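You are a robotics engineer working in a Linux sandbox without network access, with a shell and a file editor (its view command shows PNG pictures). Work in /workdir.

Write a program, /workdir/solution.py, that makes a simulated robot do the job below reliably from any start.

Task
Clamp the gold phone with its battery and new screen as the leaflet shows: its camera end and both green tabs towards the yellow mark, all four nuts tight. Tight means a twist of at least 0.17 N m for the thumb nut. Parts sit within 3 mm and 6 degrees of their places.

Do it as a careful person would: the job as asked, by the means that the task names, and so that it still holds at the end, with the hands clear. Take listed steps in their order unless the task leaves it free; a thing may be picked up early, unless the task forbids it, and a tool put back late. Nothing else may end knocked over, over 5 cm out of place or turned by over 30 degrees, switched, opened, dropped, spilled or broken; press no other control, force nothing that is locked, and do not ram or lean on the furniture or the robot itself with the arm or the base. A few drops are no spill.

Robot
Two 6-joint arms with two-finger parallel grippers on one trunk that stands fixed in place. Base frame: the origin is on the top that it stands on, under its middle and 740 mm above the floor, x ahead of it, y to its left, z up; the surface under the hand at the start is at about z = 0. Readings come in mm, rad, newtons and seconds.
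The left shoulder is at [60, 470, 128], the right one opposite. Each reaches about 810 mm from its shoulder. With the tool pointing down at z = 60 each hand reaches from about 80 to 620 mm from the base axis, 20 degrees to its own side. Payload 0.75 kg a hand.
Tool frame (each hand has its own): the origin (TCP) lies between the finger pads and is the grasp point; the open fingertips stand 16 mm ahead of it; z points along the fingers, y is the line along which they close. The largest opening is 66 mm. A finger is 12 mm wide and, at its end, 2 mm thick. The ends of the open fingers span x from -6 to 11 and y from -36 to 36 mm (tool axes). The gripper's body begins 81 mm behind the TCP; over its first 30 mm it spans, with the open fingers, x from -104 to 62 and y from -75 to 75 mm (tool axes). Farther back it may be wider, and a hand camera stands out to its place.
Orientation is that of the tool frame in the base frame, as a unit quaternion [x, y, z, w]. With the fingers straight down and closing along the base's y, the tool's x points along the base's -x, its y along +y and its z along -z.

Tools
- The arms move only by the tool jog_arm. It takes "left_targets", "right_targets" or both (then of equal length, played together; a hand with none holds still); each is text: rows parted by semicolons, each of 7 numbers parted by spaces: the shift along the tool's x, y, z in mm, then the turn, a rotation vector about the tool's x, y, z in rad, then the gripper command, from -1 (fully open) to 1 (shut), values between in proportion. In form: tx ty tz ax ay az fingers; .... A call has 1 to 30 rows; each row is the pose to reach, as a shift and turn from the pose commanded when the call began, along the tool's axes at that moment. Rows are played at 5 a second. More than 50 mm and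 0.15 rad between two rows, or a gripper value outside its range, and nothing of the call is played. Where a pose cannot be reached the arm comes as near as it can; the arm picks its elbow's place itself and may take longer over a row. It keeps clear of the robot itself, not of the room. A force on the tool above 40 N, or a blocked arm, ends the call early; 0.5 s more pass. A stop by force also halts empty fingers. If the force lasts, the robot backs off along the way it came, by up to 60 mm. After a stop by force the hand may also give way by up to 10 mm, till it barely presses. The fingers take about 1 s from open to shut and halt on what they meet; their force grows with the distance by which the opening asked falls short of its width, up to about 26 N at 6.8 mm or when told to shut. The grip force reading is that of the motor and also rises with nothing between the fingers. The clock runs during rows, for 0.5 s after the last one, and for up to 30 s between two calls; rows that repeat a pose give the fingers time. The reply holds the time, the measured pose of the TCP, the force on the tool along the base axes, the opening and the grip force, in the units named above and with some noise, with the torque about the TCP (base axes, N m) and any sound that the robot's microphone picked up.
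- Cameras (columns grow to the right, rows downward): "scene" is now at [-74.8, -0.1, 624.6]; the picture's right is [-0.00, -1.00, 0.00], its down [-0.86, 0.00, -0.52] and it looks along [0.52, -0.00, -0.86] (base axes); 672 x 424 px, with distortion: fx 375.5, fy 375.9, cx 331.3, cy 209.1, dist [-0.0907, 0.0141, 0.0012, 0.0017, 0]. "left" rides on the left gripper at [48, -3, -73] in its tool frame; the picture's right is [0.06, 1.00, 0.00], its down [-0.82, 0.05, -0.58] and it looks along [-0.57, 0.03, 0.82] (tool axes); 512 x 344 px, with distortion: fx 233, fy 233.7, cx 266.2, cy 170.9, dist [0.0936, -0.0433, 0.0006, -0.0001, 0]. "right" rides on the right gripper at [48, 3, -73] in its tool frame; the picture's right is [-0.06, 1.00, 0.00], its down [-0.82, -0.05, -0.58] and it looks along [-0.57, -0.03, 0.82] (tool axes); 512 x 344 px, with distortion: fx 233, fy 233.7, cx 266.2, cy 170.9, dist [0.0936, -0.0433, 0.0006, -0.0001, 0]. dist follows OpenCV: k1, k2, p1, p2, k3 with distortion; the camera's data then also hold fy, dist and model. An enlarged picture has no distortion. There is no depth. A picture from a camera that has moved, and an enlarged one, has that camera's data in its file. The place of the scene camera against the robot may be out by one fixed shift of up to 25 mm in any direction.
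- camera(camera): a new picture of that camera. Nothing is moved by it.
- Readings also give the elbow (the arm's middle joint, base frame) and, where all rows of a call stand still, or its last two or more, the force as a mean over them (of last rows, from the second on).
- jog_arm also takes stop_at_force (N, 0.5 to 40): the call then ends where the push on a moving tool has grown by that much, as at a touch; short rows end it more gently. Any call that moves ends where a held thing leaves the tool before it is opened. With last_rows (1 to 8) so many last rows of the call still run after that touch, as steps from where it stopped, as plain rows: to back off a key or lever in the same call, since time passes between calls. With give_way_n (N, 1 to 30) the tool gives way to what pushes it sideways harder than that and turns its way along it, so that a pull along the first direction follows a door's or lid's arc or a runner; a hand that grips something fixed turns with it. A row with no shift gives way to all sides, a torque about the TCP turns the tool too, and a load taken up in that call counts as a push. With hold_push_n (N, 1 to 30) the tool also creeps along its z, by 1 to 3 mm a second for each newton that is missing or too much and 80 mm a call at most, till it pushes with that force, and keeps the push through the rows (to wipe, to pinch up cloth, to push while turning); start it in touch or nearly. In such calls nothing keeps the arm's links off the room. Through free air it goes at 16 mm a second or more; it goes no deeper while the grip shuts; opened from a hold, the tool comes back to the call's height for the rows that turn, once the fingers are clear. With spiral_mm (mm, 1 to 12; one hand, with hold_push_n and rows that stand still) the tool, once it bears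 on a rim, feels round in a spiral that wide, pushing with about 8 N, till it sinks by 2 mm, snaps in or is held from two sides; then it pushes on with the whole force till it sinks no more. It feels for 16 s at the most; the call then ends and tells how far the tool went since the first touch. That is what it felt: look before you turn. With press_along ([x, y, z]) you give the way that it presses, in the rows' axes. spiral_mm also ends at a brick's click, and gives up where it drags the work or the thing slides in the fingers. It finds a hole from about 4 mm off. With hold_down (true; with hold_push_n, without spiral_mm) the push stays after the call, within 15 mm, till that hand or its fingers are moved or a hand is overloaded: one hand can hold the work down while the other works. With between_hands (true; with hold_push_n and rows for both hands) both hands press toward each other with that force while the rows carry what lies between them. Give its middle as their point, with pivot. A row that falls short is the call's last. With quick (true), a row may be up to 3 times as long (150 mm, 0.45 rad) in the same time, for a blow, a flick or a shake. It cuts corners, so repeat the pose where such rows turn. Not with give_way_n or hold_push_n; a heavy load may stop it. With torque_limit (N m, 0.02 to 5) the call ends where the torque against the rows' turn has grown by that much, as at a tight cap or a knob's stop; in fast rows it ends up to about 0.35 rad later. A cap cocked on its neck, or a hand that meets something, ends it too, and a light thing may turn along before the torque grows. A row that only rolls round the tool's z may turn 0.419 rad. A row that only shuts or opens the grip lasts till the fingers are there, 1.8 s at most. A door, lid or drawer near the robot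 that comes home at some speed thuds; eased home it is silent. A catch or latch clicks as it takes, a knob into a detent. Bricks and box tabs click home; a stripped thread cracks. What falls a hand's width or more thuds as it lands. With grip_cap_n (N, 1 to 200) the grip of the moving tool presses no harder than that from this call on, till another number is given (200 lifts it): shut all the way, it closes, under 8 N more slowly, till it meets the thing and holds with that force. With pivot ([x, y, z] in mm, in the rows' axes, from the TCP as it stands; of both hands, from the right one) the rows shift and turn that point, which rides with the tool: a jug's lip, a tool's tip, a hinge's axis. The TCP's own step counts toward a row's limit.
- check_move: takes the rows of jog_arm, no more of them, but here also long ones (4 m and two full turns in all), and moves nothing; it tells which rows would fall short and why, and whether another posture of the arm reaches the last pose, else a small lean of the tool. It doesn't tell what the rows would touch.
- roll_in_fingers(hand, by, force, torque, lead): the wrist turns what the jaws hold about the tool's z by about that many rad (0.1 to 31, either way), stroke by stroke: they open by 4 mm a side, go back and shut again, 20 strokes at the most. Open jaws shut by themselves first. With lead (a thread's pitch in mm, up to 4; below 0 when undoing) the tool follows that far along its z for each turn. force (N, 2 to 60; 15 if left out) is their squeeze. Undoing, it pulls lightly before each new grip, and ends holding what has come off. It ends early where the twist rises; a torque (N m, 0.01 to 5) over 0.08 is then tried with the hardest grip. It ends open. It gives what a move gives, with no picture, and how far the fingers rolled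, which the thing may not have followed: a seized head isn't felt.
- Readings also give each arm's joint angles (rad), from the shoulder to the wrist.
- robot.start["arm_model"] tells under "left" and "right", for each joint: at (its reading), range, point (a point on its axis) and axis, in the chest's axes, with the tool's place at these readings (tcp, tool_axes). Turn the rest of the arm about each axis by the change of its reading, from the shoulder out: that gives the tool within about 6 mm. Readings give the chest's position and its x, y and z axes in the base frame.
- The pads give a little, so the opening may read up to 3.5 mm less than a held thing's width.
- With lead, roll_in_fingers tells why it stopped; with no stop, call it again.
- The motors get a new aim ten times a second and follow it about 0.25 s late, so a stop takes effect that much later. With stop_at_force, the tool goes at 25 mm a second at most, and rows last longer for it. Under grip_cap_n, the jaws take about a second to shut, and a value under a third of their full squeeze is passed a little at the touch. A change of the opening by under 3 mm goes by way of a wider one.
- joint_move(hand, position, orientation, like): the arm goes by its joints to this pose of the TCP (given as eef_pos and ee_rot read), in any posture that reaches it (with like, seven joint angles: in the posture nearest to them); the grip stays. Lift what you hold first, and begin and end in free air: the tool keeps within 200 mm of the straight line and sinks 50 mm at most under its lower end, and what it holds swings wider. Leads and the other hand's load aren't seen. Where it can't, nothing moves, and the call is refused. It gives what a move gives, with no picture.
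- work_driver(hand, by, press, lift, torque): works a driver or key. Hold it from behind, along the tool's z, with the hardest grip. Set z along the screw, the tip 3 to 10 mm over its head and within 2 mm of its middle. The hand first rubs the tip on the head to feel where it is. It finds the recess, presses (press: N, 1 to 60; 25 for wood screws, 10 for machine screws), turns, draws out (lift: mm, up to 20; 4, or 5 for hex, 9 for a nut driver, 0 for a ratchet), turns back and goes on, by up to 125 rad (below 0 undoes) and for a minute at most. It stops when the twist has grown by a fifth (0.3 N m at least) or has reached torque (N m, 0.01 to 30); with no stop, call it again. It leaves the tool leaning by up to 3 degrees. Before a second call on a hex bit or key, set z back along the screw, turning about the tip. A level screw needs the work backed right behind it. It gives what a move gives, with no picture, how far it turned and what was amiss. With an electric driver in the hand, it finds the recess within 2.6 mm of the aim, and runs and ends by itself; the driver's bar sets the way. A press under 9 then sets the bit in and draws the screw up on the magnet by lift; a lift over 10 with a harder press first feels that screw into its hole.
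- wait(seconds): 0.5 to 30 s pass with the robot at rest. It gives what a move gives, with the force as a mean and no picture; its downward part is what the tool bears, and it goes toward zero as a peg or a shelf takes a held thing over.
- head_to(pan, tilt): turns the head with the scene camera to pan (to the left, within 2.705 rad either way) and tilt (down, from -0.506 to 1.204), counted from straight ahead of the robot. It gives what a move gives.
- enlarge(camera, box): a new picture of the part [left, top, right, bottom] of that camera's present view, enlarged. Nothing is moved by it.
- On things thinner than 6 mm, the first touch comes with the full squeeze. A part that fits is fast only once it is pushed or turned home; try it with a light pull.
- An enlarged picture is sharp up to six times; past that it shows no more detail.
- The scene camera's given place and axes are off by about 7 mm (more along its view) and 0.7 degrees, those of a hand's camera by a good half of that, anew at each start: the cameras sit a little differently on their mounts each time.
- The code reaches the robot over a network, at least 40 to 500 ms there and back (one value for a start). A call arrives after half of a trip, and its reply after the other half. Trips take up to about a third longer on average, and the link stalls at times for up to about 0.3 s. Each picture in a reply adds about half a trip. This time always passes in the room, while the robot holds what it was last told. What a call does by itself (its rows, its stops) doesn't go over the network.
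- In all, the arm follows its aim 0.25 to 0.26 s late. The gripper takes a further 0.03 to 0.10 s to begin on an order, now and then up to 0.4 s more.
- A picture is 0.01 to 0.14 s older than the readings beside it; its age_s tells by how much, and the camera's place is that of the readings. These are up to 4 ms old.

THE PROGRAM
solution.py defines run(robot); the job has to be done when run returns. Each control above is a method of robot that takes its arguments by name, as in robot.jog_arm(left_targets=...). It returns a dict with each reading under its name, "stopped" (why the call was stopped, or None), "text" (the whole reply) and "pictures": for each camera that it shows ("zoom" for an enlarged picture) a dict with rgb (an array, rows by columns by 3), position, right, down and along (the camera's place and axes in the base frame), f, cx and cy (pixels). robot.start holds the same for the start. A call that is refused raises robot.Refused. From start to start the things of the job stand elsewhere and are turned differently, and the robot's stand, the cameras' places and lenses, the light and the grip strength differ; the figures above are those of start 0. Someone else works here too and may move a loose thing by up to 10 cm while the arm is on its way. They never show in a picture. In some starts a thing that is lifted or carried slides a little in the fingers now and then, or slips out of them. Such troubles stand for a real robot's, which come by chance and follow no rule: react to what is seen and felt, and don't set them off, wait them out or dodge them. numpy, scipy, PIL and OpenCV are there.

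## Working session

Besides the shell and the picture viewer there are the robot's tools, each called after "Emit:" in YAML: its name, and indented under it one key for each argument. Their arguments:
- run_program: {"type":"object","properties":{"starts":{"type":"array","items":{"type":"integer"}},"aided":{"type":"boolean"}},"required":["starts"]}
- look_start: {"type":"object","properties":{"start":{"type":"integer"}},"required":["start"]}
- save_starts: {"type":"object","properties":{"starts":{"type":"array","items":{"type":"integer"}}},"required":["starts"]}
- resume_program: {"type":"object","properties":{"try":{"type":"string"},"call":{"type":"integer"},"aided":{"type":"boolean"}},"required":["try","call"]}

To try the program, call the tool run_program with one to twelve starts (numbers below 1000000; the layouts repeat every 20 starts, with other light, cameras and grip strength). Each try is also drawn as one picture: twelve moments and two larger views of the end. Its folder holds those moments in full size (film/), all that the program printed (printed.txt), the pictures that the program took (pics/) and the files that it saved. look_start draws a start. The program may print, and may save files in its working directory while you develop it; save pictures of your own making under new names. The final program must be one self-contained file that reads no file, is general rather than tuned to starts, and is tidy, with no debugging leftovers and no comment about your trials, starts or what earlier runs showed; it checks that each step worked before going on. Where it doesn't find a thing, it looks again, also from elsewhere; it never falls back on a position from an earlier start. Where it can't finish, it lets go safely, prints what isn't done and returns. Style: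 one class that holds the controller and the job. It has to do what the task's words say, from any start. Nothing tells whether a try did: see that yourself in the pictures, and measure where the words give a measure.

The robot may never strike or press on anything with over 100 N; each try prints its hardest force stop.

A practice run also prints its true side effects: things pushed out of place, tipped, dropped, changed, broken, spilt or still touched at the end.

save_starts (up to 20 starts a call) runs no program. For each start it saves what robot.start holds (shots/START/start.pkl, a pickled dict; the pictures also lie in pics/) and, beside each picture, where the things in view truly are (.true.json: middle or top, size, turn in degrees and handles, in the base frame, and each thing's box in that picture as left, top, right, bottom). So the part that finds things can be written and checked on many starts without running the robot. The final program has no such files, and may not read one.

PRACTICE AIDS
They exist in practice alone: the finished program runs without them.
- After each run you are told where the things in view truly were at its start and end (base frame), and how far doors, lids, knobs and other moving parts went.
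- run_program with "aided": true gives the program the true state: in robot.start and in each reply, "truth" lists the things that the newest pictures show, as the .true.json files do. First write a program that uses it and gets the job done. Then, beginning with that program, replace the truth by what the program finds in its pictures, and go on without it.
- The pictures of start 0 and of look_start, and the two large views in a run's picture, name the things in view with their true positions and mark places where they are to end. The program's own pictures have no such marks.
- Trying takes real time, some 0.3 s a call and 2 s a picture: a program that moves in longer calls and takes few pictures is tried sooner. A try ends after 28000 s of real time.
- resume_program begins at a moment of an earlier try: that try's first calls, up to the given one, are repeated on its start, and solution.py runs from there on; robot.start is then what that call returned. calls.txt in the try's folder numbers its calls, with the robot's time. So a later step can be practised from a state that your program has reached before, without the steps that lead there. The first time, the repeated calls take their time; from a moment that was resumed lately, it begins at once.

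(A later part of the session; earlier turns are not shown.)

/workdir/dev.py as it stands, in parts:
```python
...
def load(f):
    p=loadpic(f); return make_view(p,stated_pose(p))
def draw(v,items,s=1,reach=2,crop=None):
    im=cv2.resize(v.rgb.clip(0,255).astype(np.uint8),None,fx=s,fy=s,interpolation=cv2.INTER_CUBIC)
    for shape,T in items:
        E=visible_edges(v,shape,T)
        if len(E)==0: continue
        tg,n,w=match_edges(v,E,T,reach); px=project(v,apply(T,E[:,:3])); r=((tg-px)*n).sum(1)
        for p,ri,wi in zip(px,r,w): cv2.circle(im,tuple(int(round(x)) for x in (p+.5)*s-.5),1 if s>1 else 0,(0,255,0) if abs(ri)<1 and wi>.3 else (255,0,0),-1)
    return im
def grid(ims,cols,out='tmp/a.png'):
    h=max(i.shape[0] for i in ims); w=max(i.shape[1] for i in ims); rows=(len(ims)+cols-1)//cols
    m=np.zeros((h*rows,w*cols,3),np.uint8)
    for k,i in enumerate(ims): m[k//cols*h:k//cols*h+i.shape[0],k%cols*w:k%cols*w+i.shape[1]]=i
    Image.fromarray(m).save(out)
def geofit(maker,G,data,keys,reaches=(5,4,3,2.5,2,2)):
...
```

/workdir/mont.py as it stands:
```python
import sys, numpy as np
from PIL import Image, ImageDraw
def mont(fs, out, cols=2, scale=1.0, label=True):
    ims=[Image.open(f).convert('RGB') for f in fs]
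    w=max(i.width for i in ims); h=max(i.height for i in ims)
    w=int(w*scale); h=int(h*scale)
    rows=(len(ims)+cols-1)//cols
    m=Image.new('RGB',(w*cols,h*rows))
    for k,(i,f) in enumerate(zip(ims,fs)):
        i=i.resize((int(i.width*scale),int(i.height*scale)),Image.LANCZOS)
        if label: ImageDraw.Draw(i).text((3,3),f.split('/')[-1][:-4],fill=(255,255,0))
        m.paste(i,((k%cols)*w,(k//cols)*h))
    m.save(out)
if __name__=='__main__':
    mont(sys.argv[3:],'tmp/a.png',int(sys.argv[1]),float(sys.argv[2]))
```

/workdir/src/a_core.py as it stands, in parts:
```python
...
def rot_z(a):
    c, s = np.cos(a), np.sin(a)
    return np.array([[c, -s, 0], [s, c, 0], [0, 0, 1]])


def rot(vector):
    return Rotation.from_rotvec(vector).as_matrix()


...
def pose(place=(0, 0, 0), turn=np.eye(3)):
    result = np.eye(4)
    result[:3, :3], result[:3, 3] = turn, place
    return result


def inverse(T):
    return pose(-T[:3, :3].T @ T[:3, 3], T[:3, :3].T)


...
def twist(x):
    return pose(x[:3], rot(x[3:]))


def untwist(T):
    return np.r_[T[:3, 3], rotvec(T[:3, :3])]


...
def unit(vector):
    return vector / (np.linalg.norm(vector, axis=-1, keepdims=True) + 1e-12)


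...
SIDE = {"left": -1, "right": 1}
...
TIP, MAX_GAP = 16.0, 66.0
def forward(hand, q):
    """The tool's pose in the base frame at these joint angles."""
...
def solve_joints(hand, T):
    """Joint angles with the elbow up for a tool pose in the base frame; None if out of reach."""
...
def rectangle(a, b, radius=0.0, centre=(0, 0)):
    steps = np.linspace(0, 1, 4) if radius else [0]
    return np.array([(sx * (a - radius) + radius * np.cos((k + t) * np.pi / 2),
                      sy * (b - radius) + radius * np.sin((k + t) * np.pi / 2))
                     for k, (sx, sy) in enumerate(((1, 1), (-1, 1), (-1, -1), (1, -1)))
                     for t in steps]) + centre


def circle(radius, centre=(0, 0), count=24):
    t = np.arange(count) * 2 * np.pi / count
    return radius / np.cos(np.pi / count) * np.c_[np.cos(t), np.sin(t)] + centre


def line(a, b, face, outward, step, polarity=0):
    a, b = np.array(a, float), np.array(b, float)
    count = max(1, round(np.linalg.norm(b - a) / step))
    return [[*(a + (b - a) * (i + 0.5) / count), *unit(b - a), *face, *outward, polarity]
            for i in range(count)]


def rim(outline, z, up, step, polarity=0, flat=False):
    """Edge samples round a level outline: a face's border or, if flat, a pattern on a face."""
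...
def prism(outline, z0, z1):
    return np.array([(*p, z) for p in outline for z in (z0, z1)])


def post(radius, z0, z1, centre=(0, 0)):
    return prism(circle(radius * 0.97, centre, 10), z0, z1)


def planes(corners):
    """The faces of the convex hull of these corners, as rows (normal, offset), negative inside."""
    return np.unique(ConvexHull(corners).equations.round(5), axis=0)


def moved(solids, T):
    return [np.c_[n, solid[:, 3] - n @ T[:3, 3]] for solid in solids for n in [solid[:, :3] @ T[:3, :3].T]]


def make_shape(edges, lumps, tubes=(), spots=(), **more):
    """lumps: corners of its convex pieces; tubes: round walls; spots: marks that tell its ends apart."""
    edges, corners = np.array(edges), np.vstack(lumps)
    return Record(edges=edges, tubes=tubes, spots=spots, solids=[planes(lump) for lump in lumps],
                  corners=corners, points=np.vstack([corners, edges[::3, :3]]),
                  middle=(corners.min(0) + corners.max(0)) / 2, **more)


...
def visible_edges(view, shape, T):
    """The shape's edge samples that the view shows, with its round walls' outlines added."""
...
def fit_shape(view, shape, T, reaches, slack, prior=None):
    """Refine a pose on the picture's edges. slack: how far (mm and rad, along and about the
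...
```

View /workdir/start0/pics/000_scene.png

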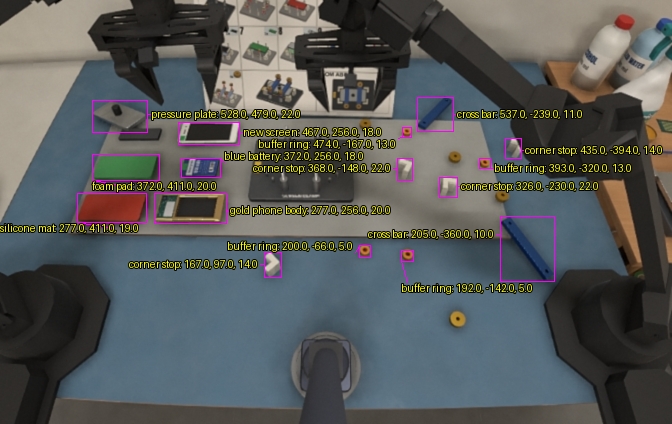

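View /workdir/tmp/a.png

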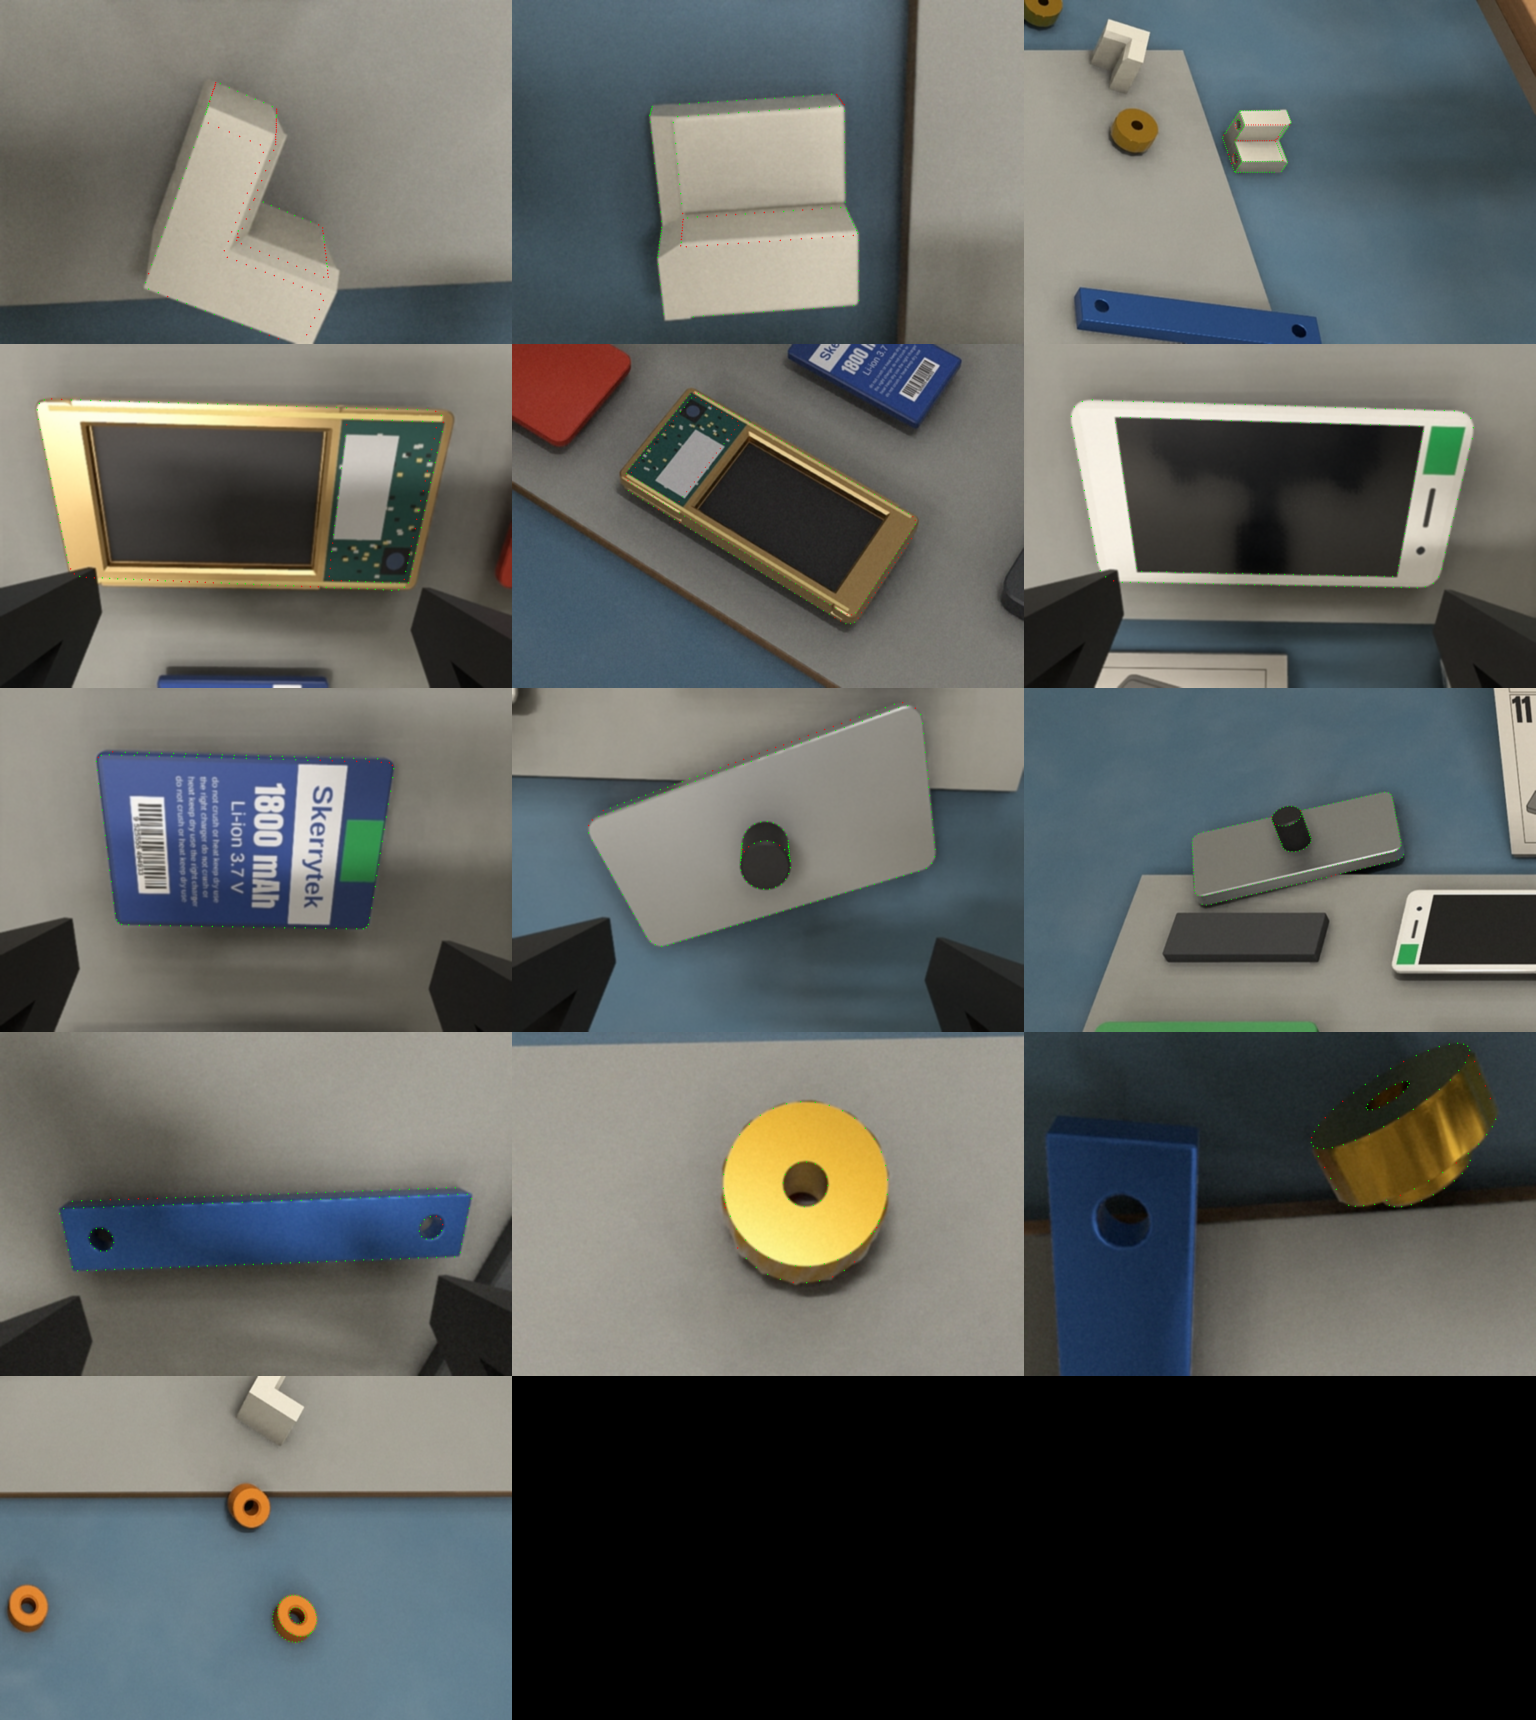

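```bash
cd /workdir && ls runs/005_start5/pics | grep png | tr '\n' ' '; python3 - <<'E'
import json,glob
for s in range(20):
    t=json.load(open(glob.glob(f'shots/{s}/pics/*scene.true.json')[0]))
    L=t if isinstance(t,list) else t.get('things',t)
    if s==0: print(json.dumps(L)[:700])
E
python3 tmp/cal2.py
```

```text
000_left.png 000_right.png 000_scene.png 003_right.png 006_right.png 008_right.png 010_right.png 013_right.png 015_right.png 017_right.png 020_right.png 022_right.png 108_right.png 110_right.png 113_right.png 114_zoom.png [{"name": "corner stop", "centre": [167.0, 97.0, 14.0], "size": [25.0, 25.0, 28.0], "yaw": -136.0, "tilt": 0, "foot_top_z": [0.0, 28.0], "box": [264, 252, 281, 277]}, {"name": "corner stop", "centre": [368.0, -148.0, 22.0], "size": [25.0, 25.0, 28.0], "yaw": -116.0, "tilt": 0, "foot_top_z": [8.0, 36.0], "box": [397, 158, 412, 180]}, {"name": "corner stop", "centre": [435.0, -394.0, 14.0], "size": [25.0, 25.0, 28.0], "yaw": -113.0, "tilt": 0, "foot_top_z": [0.0, 28.0], "box": [505, 138, 521, 158]}, {"name": "corner stop", "centre": [326.0, -230.0, 22.0], "size": [25.0, 25.0, 28.0], "yaw": -11.0, "tilt": 0, "foot_top_z": [8.0, 36.0], "box": [439, 177, 457, 197]}, {"name": "silicone mat", "cent
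left mount [ 47.55  -2.78 -73.05] [0.31 0.29 0.16] [-0.4893179155393868, -0.4608855603311336, 1.4594387093995944]
off rms [0.18 0.25 0.29] [0.08 0.06 0.07] 
   off [ 17.45   7.12   0.34 -66.25 -27.45 -17.94] comp [ 0.  0.  0.  0. -0. -0.] dir [-0.  0. -0.  0. -0. -0.] sign [-0. -0. -0.  0. -0.  0.] 
   mount [-4.8   2.19 -0.45] [-0.1  -0.18  0.03] clamp [6.52 1.46 0.77]
off+comp rms [0.17 0.26 0.28] [0.08 0.06 0.07] 
   off [ 17.56   6.06 -11.09 -66.28 -27.1  -17.87] comp [ 0.    0.13  2.99  0.51  0.58 -0.03] dir [ 0.  0. -0.  0. -0. -0.] sign [-0. -0. -0. -0.  0.  0.] 
   mount [-4.83  2.21 -0.21] [-0.11 -0.18  0.03] clamp [6.54 1.41 0.66]
off+comp+dir rms [0.18 0.24 0.27] [0.08 0.06 0.08] 
   off [ 18.07   5.87  -9.59 -66.74 -27.23 -17.38] comp [-0.    0.16  2.66  0.9   0.41  0.74] dir [-0.3  -0.35 -0.43 -0.35 -0.36 -0.41] sign [-0.  0.  0.  0.  0.  0.] 
   mount [-4.84  2.22 -0.26] [-0.09 -0.18  0.03] clamp [6.41 1.37 0.65]
tau [0.   8.02 3.67 0.07 0.05 0.  ] [0.   0.83 0.08 0.1  0.09 0.01]
right mount [ 47.82   2.74 -73.68] [0.32 0.3  0.26] [-0.4689972698423357, -0.4982419312116711, 1.5743004274652808]
off rms [0.19 0.21 0.28] [0.09 0.07 0.05] 
   off [ -2.46   1.38 -10.83  22.99 -22.41  21.73] comp [ 0. -0.  0. -0.  0. -0.] dir [-0. -0. -0.  0.  0. -0.] sign [ 0. -0. -0.  0.  0. -0.] 
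   mount [-2.76 -1.56  1.02] [-0.05 -0.39  0.03] clamp [3.64 0.52 1.31]
off+comp rms [0.2  0.18 0.28] [0.09 0.08 0.04] 
   off [ -2.35   3.77   0.15  22.98 -22.52  21.8 ] comp [-0.   -0.16 -3.59  2.01 10.37  1.14] dir [ 0. -0. -0. -0.  0.  0.] sign [ 0. -0.  0.  0. -0.  0.] 
   mount [-2.83 -1.55  1.71] [-0.06 -0.4   0.03] clamp [3.79 0.92 0.95]
off+comp+dir rms [0.19 0.18 0.26] [0.1  0.08 0.04] 
   off [ -1.99   5.14  -2.78  22.9  -22.48  22.21] comp [ 0.   -0.28 -2.94  1.42 10.21  0.55] dir [-0.06  0.19  0.04 -0.2   0.    0.13] sign [ 0. -0. -0.  0. -0.  0.] 
   mount [-2.83 -1.55  1.66] [-0.06 -0.4   0.03] clamp [3.67 1.08 0.92]
tau [ 0.    8.68  3.81  0.02  0.17 -0.  ] [0.   0.72 0.07 0.17 0.09 0.02]
```

```bash
cd /workdir && cat runs/005_start5/calls.txt | head -24 | tr '\n' ';'; python3 mont.py 2 1.5 runs/005_start5/pics/{003,006,008,010,113}_right.png runs/005_start5/pics/114_zoom.png; python3 - <<'E'
import json,glob
for s in range(20):
    t=json.load(open(glob.glob(f'shots/{s}/pics/*scene.true.json')[0]))
    L=t if isinstance(t,list) else t.get('things',t)
    print(s,[(l['name'][:10],l['centre'][:2],l['yaw']) for l in L if any(k in l['name'] for k in('phone','batt','screen','clamp','plate'))])
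E
```

```text
1 3.7 s jog_arm;2 4.6 s jog_arm;3 4.8 s camera;4 6.3 s jog_arm;5 6.5 s camera;6 8.6 s jog_arm;7 8.8 s camera;8 10.8 s jog_arm;9 11.0 s camera;10 15.2 s jog_arm;11 15.4 s camera;12 17.4 s jog_arm;13 17.6 s camera;14 19.7 s jog_arm;15 19.9 s camera;16 20.9 s jog_arm;17 21.1 s camera;18 22.2 s jog_arm;19 22.4 s camera;20 23.4 s jog_arm;21 24.4 s jog_arm;22 25.2 s jog_arm;23 26.3 s jog_arm;24 27.2 s jog_arm;0 [('blue batte', [372.0, 256.0], -90.0), ('gold phone', [277.0, 256.0], -90.0), ('new screen', [467.0, 256.0], -90.0), ('pressure p', [528.0, 479.0], -118.0)]
1 [('blue batte', [372.0, 256.0], -90.0), ('gold phone', [277.0, 256.0], -90.0), ('new screen', [467.0, 256.0], -90.0), ('pressure p', [509.0, 497.0], 116.0)]
2 [('blue batte', [322.0, 206.0], -90.0), ('gold phone', [227.0, 206.0], -90.0), ('new screen', [417.0, 206.0], -90.0), ('pressure p', [503.0, 351.0], 62.0)]
3 [('blue batte', [322.0, 206.0], -90.0), ('gold phone', [227.0, 206.0], -90.0), ('new screen', [417.0, 206.0], -90.0), ('pressure p', [489.0, 348.0], -70.0)]
4 [('blue batte', [372.0, 256.0], -90.0), ('gold phone', [277.0, 256.0], -90.0), ('new screen', [467.0, 256.0], -90.0), ('pressure p', [534.0, 456.0], 83.0)]
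5 [('blue batte', [372.0, 256.0], -90.0), ('gold phone', [277.0, 256.0], -90.0), ('new screen', [467.0, 256.0], -90.0), ('pressure p', [493.0, 475.0], 91.0)]
6 [('blue batte', [372.0, 256.0], -90.0), ('gold phone', [277.0, 256.0], -90.0), ('new screen', [467.0, 256.0], -90.0), ('pressure p', [546.0, 449.0], -87.0)]
7 [('blue batte', [372.0, 256.0], -90.0), ('gold phone', [277.0, 256.0], -90.0), ('new screen', [467.0, 256.0], -90.0), ('pressure p', [520.0, 389.0], 102.0)]
8 [('blue batte', [372.0, 206.0], -90.0), ('gold phone', [277.0, 206.0], -90.0), ('new screen', [467.0, 206.0], -90.0), ('pressure p', [514.0, 373.0], 29.0)]
9 [('blue batte', [372.0, 256.0], -90.0), ('gold phone', [277.0, 256.0], -90.0), ('new screen', [467.0, 256.0], -90.0), ('pressure p', [494.0, 400.0], 16.0)]
10 [('blue batte', [372.0, 256.0], -90.0), ('gold phone', [277.0, 256.0], -90.0), ('new screen', [467.0, 256.0], -90.0), ('pressure p', [552.0, 392.0], 23.0)]
11 [('blue batte', [372.0, 256.0], -90.0), ('gold phone', [277.0, 256.0], -90.0), ('new screen', [467.0, 256.0], -90.0), ('pressure p', [550.0, 403.0], 27.0)]
12 [('blue batte', [372.0, 256.0], -90.0), ('gold phone', [277.0, 256.0], -90.0), ('new screen', [467.0, 256.0], -90.0), ('pressure p', [518.0, 484.0], 74.0)]
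13 [('blue batte', [372.0, 256.0], -90.0), ('gold phone', [277.0, 256.0], -90.0), ('new screen', [467.0, 256.0], -90.0), ('pressure p', [502.0, 464.0], -164.0)]
14 [('blue batte', [372.0, 206.0], -90.0), ('gold phone', [277.0, 206.0], -90.0), ('new screen', [467.0, 206.0], -90.0), ('pressure p', [489.0, 420.0], 41.0)]
15 [('blue batte', [372.0, 256.0], -90.0), ('gold phone', [277.0, 256.0], -90.0), ('new screen', [467.0, 256.0], -90.0), ('pressure p', [544.0, 374.0], 13.0)]
16 [('blue batte', [372.0, 256.0], -90.0), ('gold phone', [277.0, 256.0], -90.0), ('new screen', [467.0, 255.0], -86.0), ('pressure p', [555.0, 321.0], -177.0)]
17 [('blue batte', [322.0, 256.0], -90.0), ('gold phone', [227.0, 256.0], -90.0), ('new screen', [417.0, 256.0], -90.0), ('pressure p', [463.0, 419.0], -16.0)]
18 [('blue batte', [322.0, 256.0], -90.0), ('gold phone', [227.0, 256.0], -90.0), ('new screen', [417.0, 256.0], -90.0), ('pressure p', [505.0, 395.0], 21.0)]
19 [('blue batte', [372.0, 206.0], -90.0), ('gold phone', [277.0, 206.0], -90.0), ('new screen', [467.0, 206.0], -90.0), ('pressure p', [504.0, 349.0], -7.0)]
```

View /workdir/tmp/a.png

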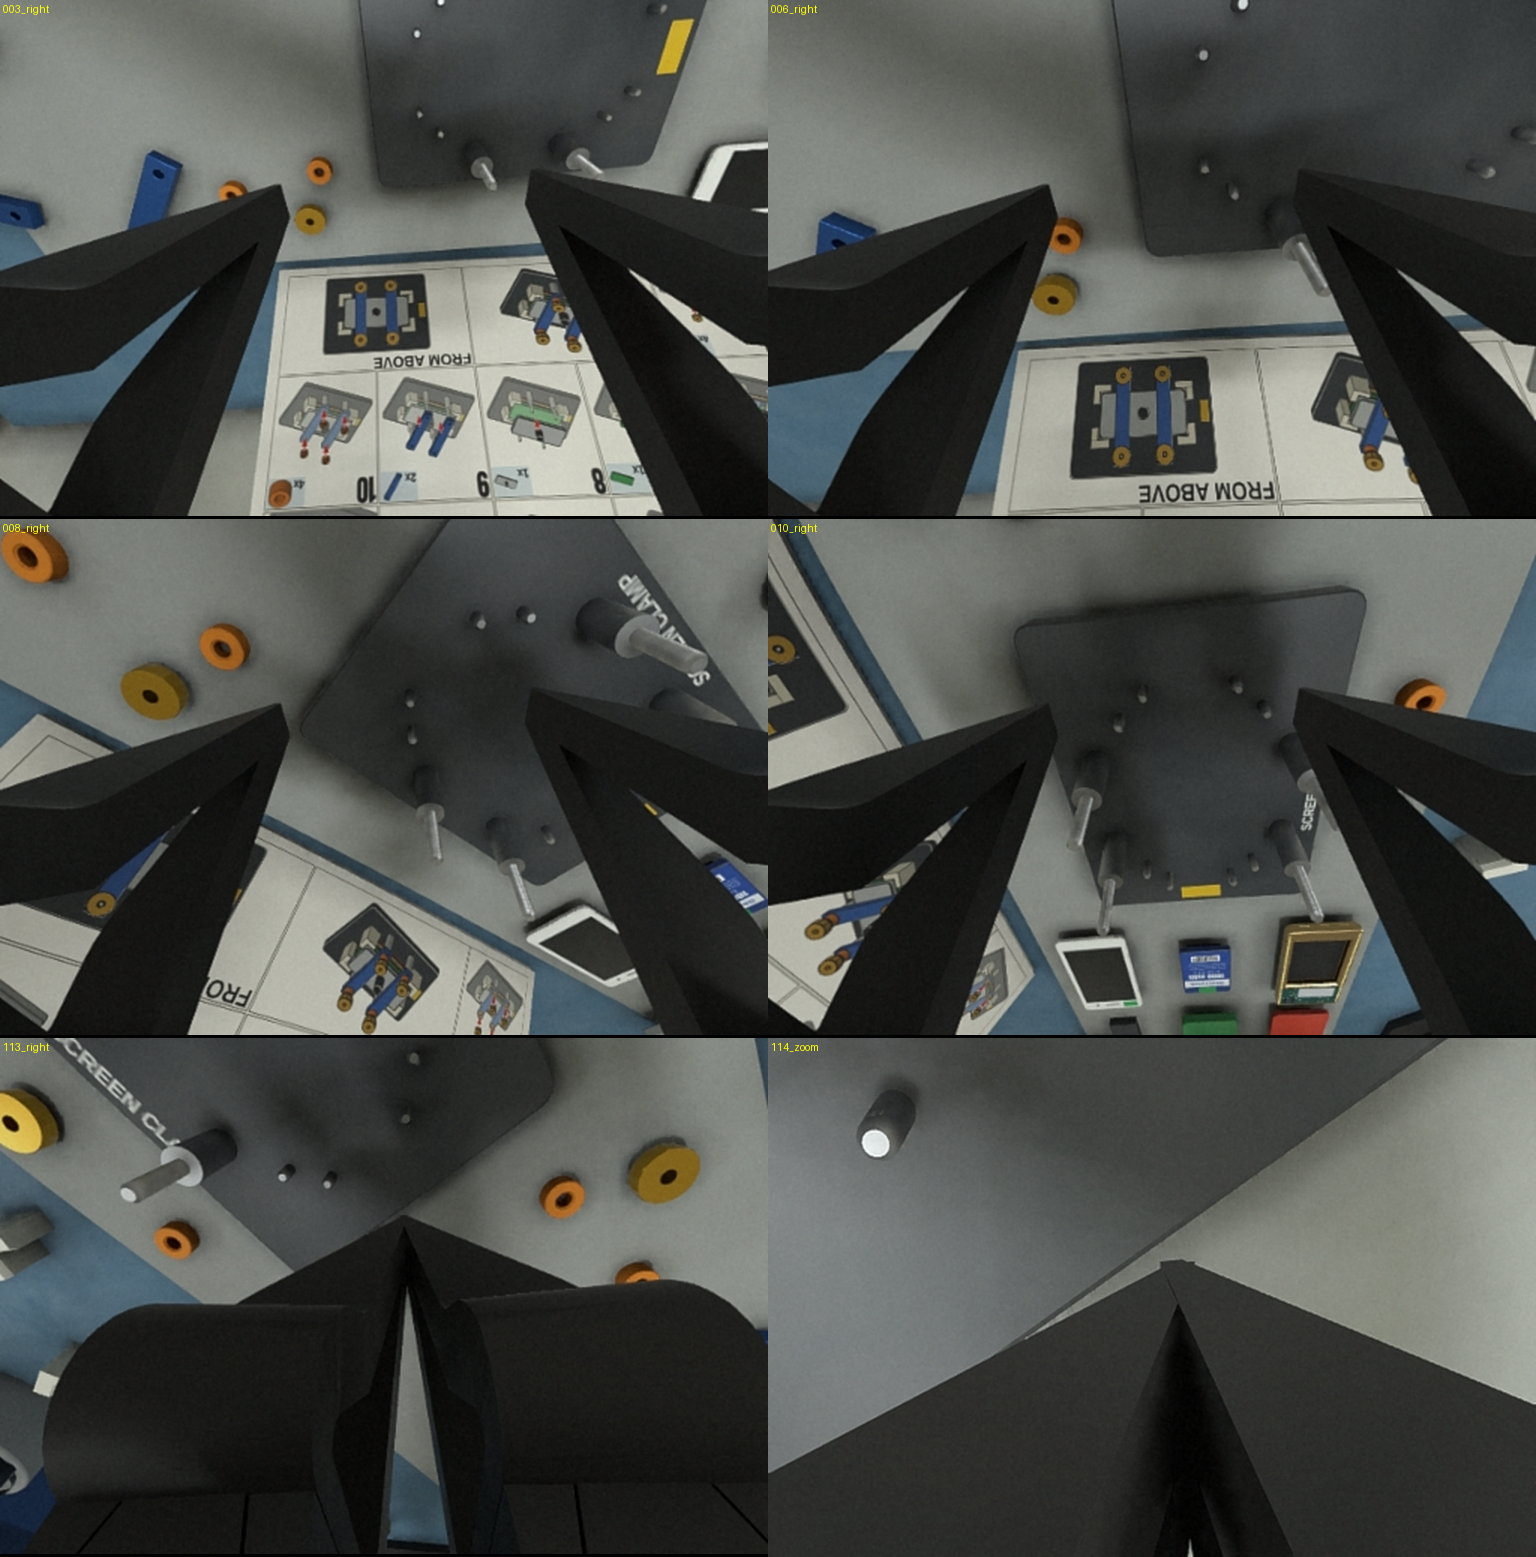

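```bash
cd /workdir && cat > tmp/cal3.py <<'E'
exec(open('dev.py').read())
MOUNT={'left':pose((47.69,-2.89,-72.99),rot([-0.49049,-0.46151,1.45964])),'right':pose((47.70,2.75,-73.77),rot([-0.46924,-0.49800,1.57431]))}
def clamp(a=75,b=100,top=17.2,low=8.5,ma=14.35,mb=6.26,my=89.2,sx=52,sy=30,cr=7.1,cz=51,sr=3,tr=2.2,sz=81.2,p1x=35,p1y=54.4,p2x=21.4,p2y=68,pr=1.75,pz=30.3):
    o=rectangle(a,b,8); E=rim(o,top,1,4,-1)+rim(o,low,-1,4,-1)+rim(rectangle(ma,mb,0,(0,my)),18.2,1,2,1,True); L=[prism(o,8,17.5)]; tubes=[]
    for u,w in product((1,-1),repeat=2):
        c=(u*sx,w*sy); E+=rim(circle(cr,c,14),cz,1,9)+rim(circle(tr,c,8),sz,1,9); tubes+=[(*c,sr,cz,sz-1),(*c,cr,18,cz)]; L+=[post(cr,18,cz,c),post(sr,cz,sz-1,c)]
        for c in((u*p1x,w*p1y),(u*p2x,w*p2y)): E+=rim(circle(pr,c,8),pz,1,9,1)
    return make_shape(E,L,tubes)
def finger_lumps(gap):
    return [np.array([(x*(6+.36*h),s*(gap/2+y),TIP-h) for h in(0,77) for x in(1,-1) for y in(-.5+.08*h,3+.42*h)]) for s in(1,-1)]
def jq(r,h): return solve_joints(h,pose(r[h+'_eef_pos'],Rotation.from_quat(r[h+'_ee_rot']).as_matrix()))
if __name__=='__main__':
    G,D=pickle.load(open('tmp/geo.pkl','rb')); L=pickle.load(open('runs/006_start5/log.pkl','rb'))
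    data=[];meta=[]
    for f,h,M in D:
        if h=='s': continue
        v=load(f); i=min((i for i,l in enumerate(L) if h in l[3]),key=lambda i:np.linalg.norm(L[i][3][h]['position']-v.camera[:3,3]))
        v.camera=MOUNT[h]; v.blockers=[planes(l) for l in finger_lumps(64)]
        data.append([v,MOUNT[h]@M@pose((0,0,-18)),(50,50,50,.5,.5,.5)]); meta.append((h,jq(L[i-1][2],h),f))
    G0=dict(a=75,top=17.2,low=8.5,ma=14.35,mb=6.26,my=89.2,sx=52,sy=30,cr=7.1,cz=51,sr=3,tr=2.2,sz=81.2,p1x=35,p1y=54.4,p2x=21.4,p2y=68,pr=1.75,pz=30.3,b=100)
    G=geofit(clamp,G0,data,[k for k in G0 if k not in('sx','cz')],(3,2,2))
    sh=clamp(**G); obs=[]
    for d,(h,q,f) in zip(data,meta):
        ft=fit_shape(d[0],sh,d[1],(2,2),d[2]); obs.append((h,q,inverse(MOUNT[h])@ft.pose,ft.information,f,ft.score))
    print(np.array([o[5] for o in obs]))
    pickle.dump(obs,open('tmp/obs.pkl','wb'))
    grid([draw(data[i][0],[(sh,data[i][1])],2) for i in(1,30)],2)
E
python3 tmp/cal3.py
cat > tmp/cal4.py <<'E'
__name__='x'; exec(open('tmp/cal3.py').read())
obs=pickle.load(open('tmp/obs.pkl','rb'))
def solve(obs,scale=False,shift=False):
    W=[np.linalg.cholesky(np.linalg.inv(np.linalg.inv(o[3])+np.diag([.2,.2,.2,.001,.001,.001])**2)).T for o in obs]
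    def res(x,raw=False):
        out=[]
        for (h,q,M,*_),w in zip(obs,W):
            p=x[4:16] if h=='left' else x[16:28]
            M=M.copy(); M[:3,3]*=1+x[28]*scale
            cam=pose(x[29:32]*shift*SIDE[h])@forward(h,q+p[:6])@twist(p[6:])@MOUNT[h]
            e=untwist(inverse(cam@M)@pose(x[:3]+[372,53,0],rot_z(x[3]))); out.append(e if raw else w@e)
        if raw: return np.array(out)
        return np.r_[np.ravel(out),x/np.r_[30,30,1,.05,([.04]*6+[4]*3+[.008]*3)*2,.02,3,3,3]]
    s=least_squares(res,np.zeros(32),x_scale='jac'); x=s.x; e=res(x,True)
    print('cost',round(s.cost,1),'rms',e[:,:3].std(0),np.degrees(e[:,3:].std(0)),'clamp',x[:3]+[372,53,0],np.degrees(x[3]).round(2),'scale',x[28].round(4),x[29:])
    for p in(x[4:16],x[16:28]): print('   ',p[:6]*1e3,p[6:9],np.degrees(p[9:]))
    return x
x=solve(obs); solve(obs,True); solve(obs,True,True); solve(obs[::4])
pickle.dump(x,open('tmp/x5.pkl','wb'))
E
python3 tmp/cal4.py
```

```text
{'a': 75.05, 'top': 17.1, 'low': 7.51, 'ma': 14.31, 'mb': 6.27, 'my': 89.09, 'sy': 30.0, 'cr': 7.0, 'sr': 2.99, 'tr': 2.01, 'sz': 81.1, 'p1x': 34.9, 'p1y': 54.36, 'p2x': 21.38, 'p2y': 67.88, 'pr': 1.6, 'pz': 30.2, 'b': 100.01}
[0.72 0.72 0.74 0.75 0.77 0.74 0.86 0.66 0.69 0.62 0.69 0.74 0.73 0.74 0.77 0.73 0.76 0.71 0.7  0.85 0.78 0.75 0.86 0.71 0.8  0.69 0.72 0.72 0.76 0.79 0.72 0.78 0.69 0.76 0.7  0.75 0.73 0.74 0.68
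 0.77 0.75]
cost 97.0 rms [0.25 0.27 0.26] [0.09 0.18 0.06] clamp [376.35  53.13   1.83] -0.1 scale 0.0 [0. 0. 0.]
    [ 20.9    8.01  -1.9  -64.29 -24.75 -16.15] [-4.74  2.25 -1.22] [-0.08 -0.14  0.04]
    [ -3.94   0.99 -11.65  22.82 -20.01  21.86] [-2.74 -1.62  1.27] [-0.05 -0.42  0.05]
cost 95.6 rms [0.26 0.27 0.26] [0.09 0.18 0.06] clamp [376.44  53.18   1.69] -0.1 scale 0.0025 [0. 0. 0.]
    [ 20.77   7.92  -1.52 -64.44 -25.13 -16.26] [-4.61  2.26 -1.62] [-0.08 -0.14  0.04]
    [ -4.04   1.22 -11.7   22.85 -20.27  21.83] [-2.58 -1.58  0.79] [-0.04 -0.42  0.05]
cost 94.2 rms [0.26 0.26 0.26] [0.09 0.19 0.06] clamp [377.17  53.32   1.83] -0.08 scale 0.0025 [ 0.29  0.6  -0.43]
    [ 18.31   7.97  -0.91 -64.34 -25.94 -18.1 ] [-4.64  2.27 -1.54] [-0.09 -0.13  0.04]
    [ -5.12   0.41 -11.7   22.97 -19.61  20.47] [-2.56 -1.6   0.65] [-0.04 -0.42  0.05]
cost 17.8 rms [0.19 0.13 0.26] [0.06 0.13 0.05] clamp [376.42  54.3    0.34] 0.15 scale 0.0 [0. 0. 0.]
    [ 20.73   3.88   4.78 -64.89 -28.3  -11.89] [-4.76  2.54  0.59] [-0.1  -0.22  0.03]
    [ -3.99   5.66 -15.77  24.63 -21.2   17.5 ] [-2.5  -1.88  1.49] [-0.02 -0.38  0.04]
```

```bash
cd /workdir && cat > tmp/cal5.py <<'E'
__name__='x'; exec(open('tmp/cal3.py').read())
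obs=pickle.load(open('tmp/obs.pkl','rb')); x=pickle.load(open('tmp/x5.pkl','rb'))
P={'left':x[4:16],'right':x[16:28]}
o=rectangle(29,62,6); scr=make_shape(rim(o,2.7,1,3)+rim(o,.3,-1,3)+rim(rectangle(24.8,47.2,0,(0,-1.2)),3,1,3,-1,True),[prism(o,0,3)])
o=rectangle(22,36,2); bat=make_shape(rim(o,4.7,1,3)+rim(o,.3,-1,3),[prism(o,0,5)])
for h,q,M,_,f,_ in obs:
    v=load(f); T=forward(h,q+P[h][:6]); v.camera=T@twist(P[h][6:])@MOUNT[h]; v.blockers=moved([planes(l) for l in finger_lumps(64)],T)
    for n,sh,c in(('scr',scr,(467,256,16)),('bat',bat,(372,256,16))):
        if len(visible_edges(v,sh,pose(c)))<.45*len(sh.edges): continue
        ft=fit_shape(v,sh,pose(c),(8,5,3,2,2),(8,8,8,.003,.003,.03))
        if ft.score>.6: print(h,n,ft.pose[:3,3],round(ft.score,2),round(np.linalg.norm(v.camera[:3,3]-c)))
# fingers
def fingers(gap,x0=-5,x1=5,z=16,i0=0,i1=.1,o0=2,o1=.37,w0=.34,w1=.34):
    def corner(s,a,b,h): return np.array([(x0-w0*h,x1+w1*h)[a],s*(gap/2+(i0+i1*h,o0+o1*h)[b]),z-h])
    E=[]
    for s in(1,-1):
        E+=line(corner(s,1,1,1),corner(s,1,1,22),(1,0,0),unit(np.array([0,s,.37])),1,-1)
        E+=line(corner(s,0,0,1),corner(s,0,0,22),(0,-s,0),(-1,0,.3),1,-1)
        E+=line(corner(s,0,0,0),corner(s,1,0,0),(0,-s,0),(0,0,1),1,-1)
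        E+=line(corner(s,1,0,0),corner(s,1,1,0),(1,0,0),(0,0,1),.7,-1)
    return make_shape(E,[np.array([corner(s,a,b,h) for a in(0,1) for b in(0,1) for h in(0,30)]) for s in(1,-1)])
ims=[]
for f,g in(('003',66),('108',33),('110',17),('113',0)):
    v=load(f'runs/005_start5/pics/{f}_right.png'); v.camera=twist(P['right'][6:])@MOUNT['right']
    ims.append(draw(v,[(fingers(g),np.eye(4))],4)[360:1000,450:1650])
grid(ims,2)
E
python3 tmp/cal5.py | awk 'NR%2'; grep -n -i "gap" runs/005_start5/printed.txt | head
```

```text
left bat [376.32 258.99  14.96] 0.83 286
left scr [471.32 257.37  17.11] 0.75 376
left scr [472.51 259.46  15.49] 0.78 328
left scr [472.17 258.8   15.16] 0.76 299
left bat [376.93 260.39  13.74] 0.77 257
right scr [471.32 258.32  16.59] 0.81 454
right scr [472.36 259.04  14.92] 0.85 365
right bat [375.34 260.65  14.  ] 0.69 364
right bat [376.9  258.55  15.05] 0.8 381
right bat [372.91 252.71  18.23] 0.6 357
right scr [472.93 259.21  15.4 ] 0.73 453
6:left_finger_gap: 65.9
14:right_finger_gap: 65.9
```

View /workdir/tmp/a.png

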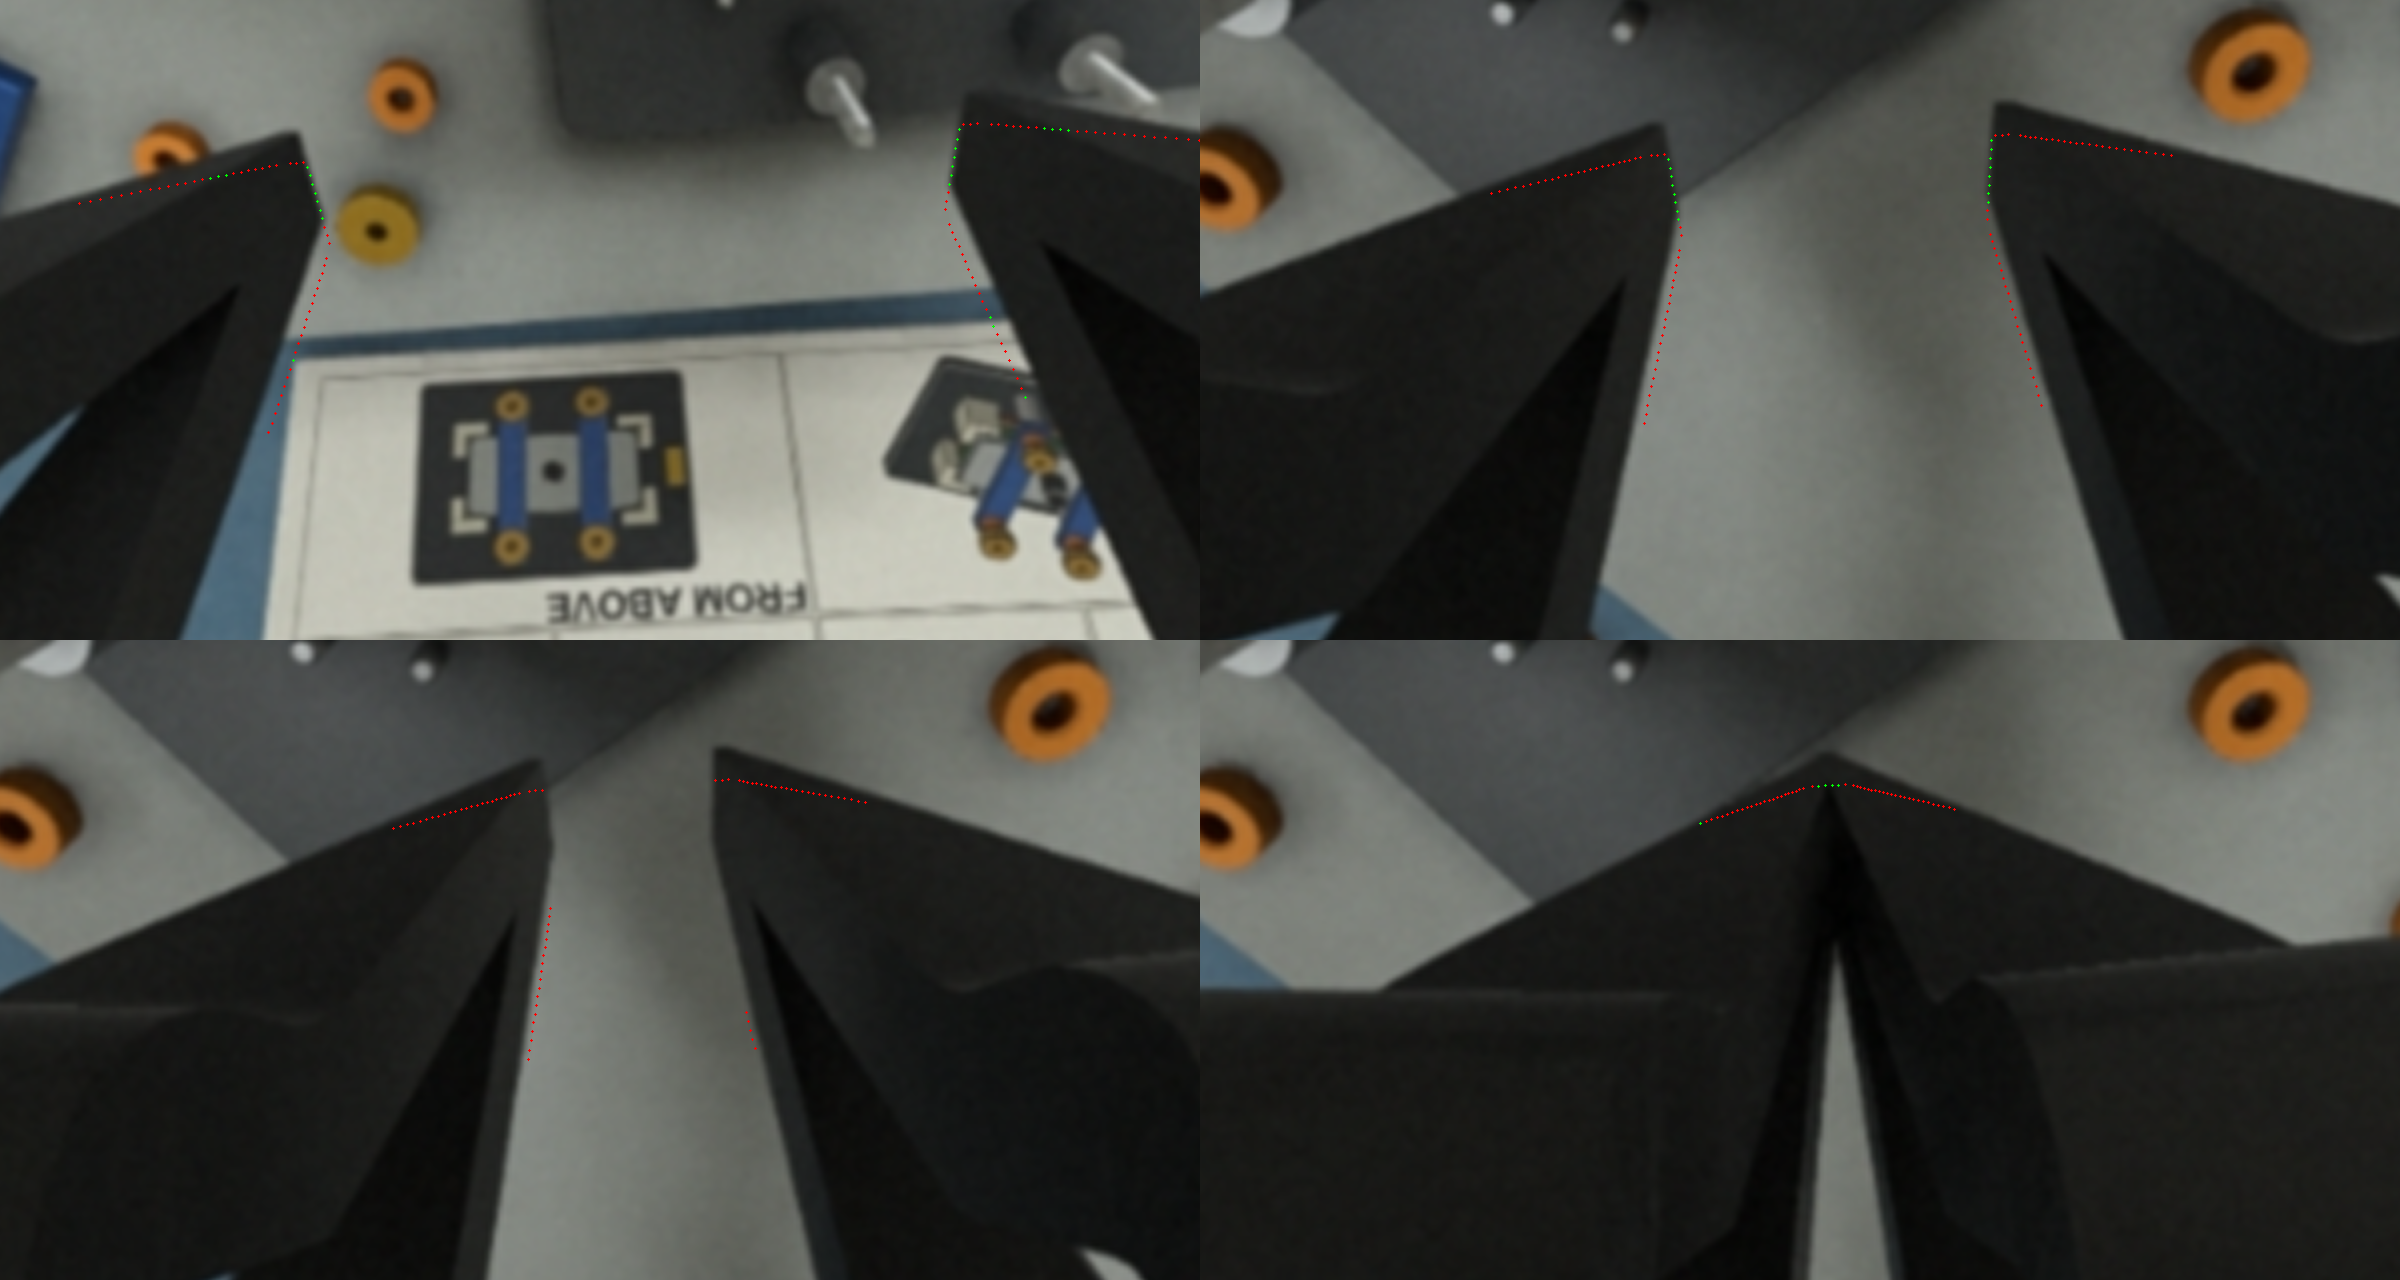

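```bash
cd /workdir && cat > tmp/cal6.py <<'E'
__name__='x'; exec(open('tmp/cal3.py').read())
obs=pickle.load(open('tmp/obs.pkl','rb')); x=pickle.load(open('tmp/x5.pkl','rb'))
P={'left':x[4:16],'right':x[16:28]}
def fingers(gap,x0=-3,x1=8.5,z=16,i0=0,i1=.1,o0=2,o1=.37,w0=.3,w1=.25):
    def corner(s,a,b,h): return np.array([(x0-w0*h,x1+w1*h)[a],s*(gap/2+(i0+i1*h,o0+o1*h)[b]),z-h])
    E=[]
    for s in(1,-1):
        E+=line(corner(s,1,1,1),corner(s,1,1,22),(1,0,0),unit(np.array([0,s,.37])),1,-1)
        E+=line(corner(s,0,0,1),corner(s,0,0,22),(0,-s,0),(-1,0,.3),1,-1)
        E+=line(corner(s,0,0,0),corner(s,1,0,0),(0,-s,0),(0,0,1),1,-1)
        E+=line(corner(s,1,0,0),corner(s,1,1,0),(1,0,0),(0,0,1),.7,-1)
    return make_shape(E,[np.array([corner(s,a,b,h) for a in(0,1) for b in(0,1) for h in(0,30)]) for s in(1,-1)])
def view(f,h):
    v=load(f); v.camera=twist(P[h][6:])@MOUNT[h]; return v
for h in HANDS:
    V=[view(o[4],h) for o in obs if o[0]==h][::2]
    G=geofit(lambda **k:fingers(65.9,**k),dict(x0=-3,x1=8.5,i0=0,i1=.1,o0=2,o1=.37,w0=.3,w1=.25),[[v,np.eye(4),[1e-3]*3+[1e-5]*3] for v in V],['x0','x1','i0','o1','w0','w1'],(5,4,3,2,2,2))
    print(np.array([fit_shape(v,fingers(65.9,**G),np.eye(4),(3,2,2),[4]*3+[1e-4]*3).pose[:3,3] for v in V]).std(0))
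ims=[]
for f,g in(('003',65.9),('108',33),('110',16.5)):
    v=view(f'runs/005_start5/pics/{f}_right.png','right')
    ft=fit_shape(v,fingers(g,**G),np.eye(4),(3,2,2),[4]*3+[1e-4]*3); print(g,ft.pose[:3,3],ft.score)
    ims.append(draw(v,[(fingers(g,**G),np.eye(4))],3)[270:750,340:1240])
grid(ims,2)
E
python3 tmp/cal6.py
```

```text
{'x0': -3.33, 'x1': 7.38, 'i0': 0.37, 'o1': 0.33, 'w0': 0.14, 'w1': 0.33}
[0.16 0.07 0.13]
{'x0': -3.16, 'x1': 7.74, 'i0': 0.05, 'o1': 1.49, 'w0': 0.14, 'w1': -0.01}
[0.1  0.05 0.07]
65.9 [-0.17  0.03 -0.05] 0.44232705045988235
33 [-0.45  0.03  0.53] 0.39460705718490924
16.5 [-0.62 -0.17  0.64] 0.2691865195670895
```

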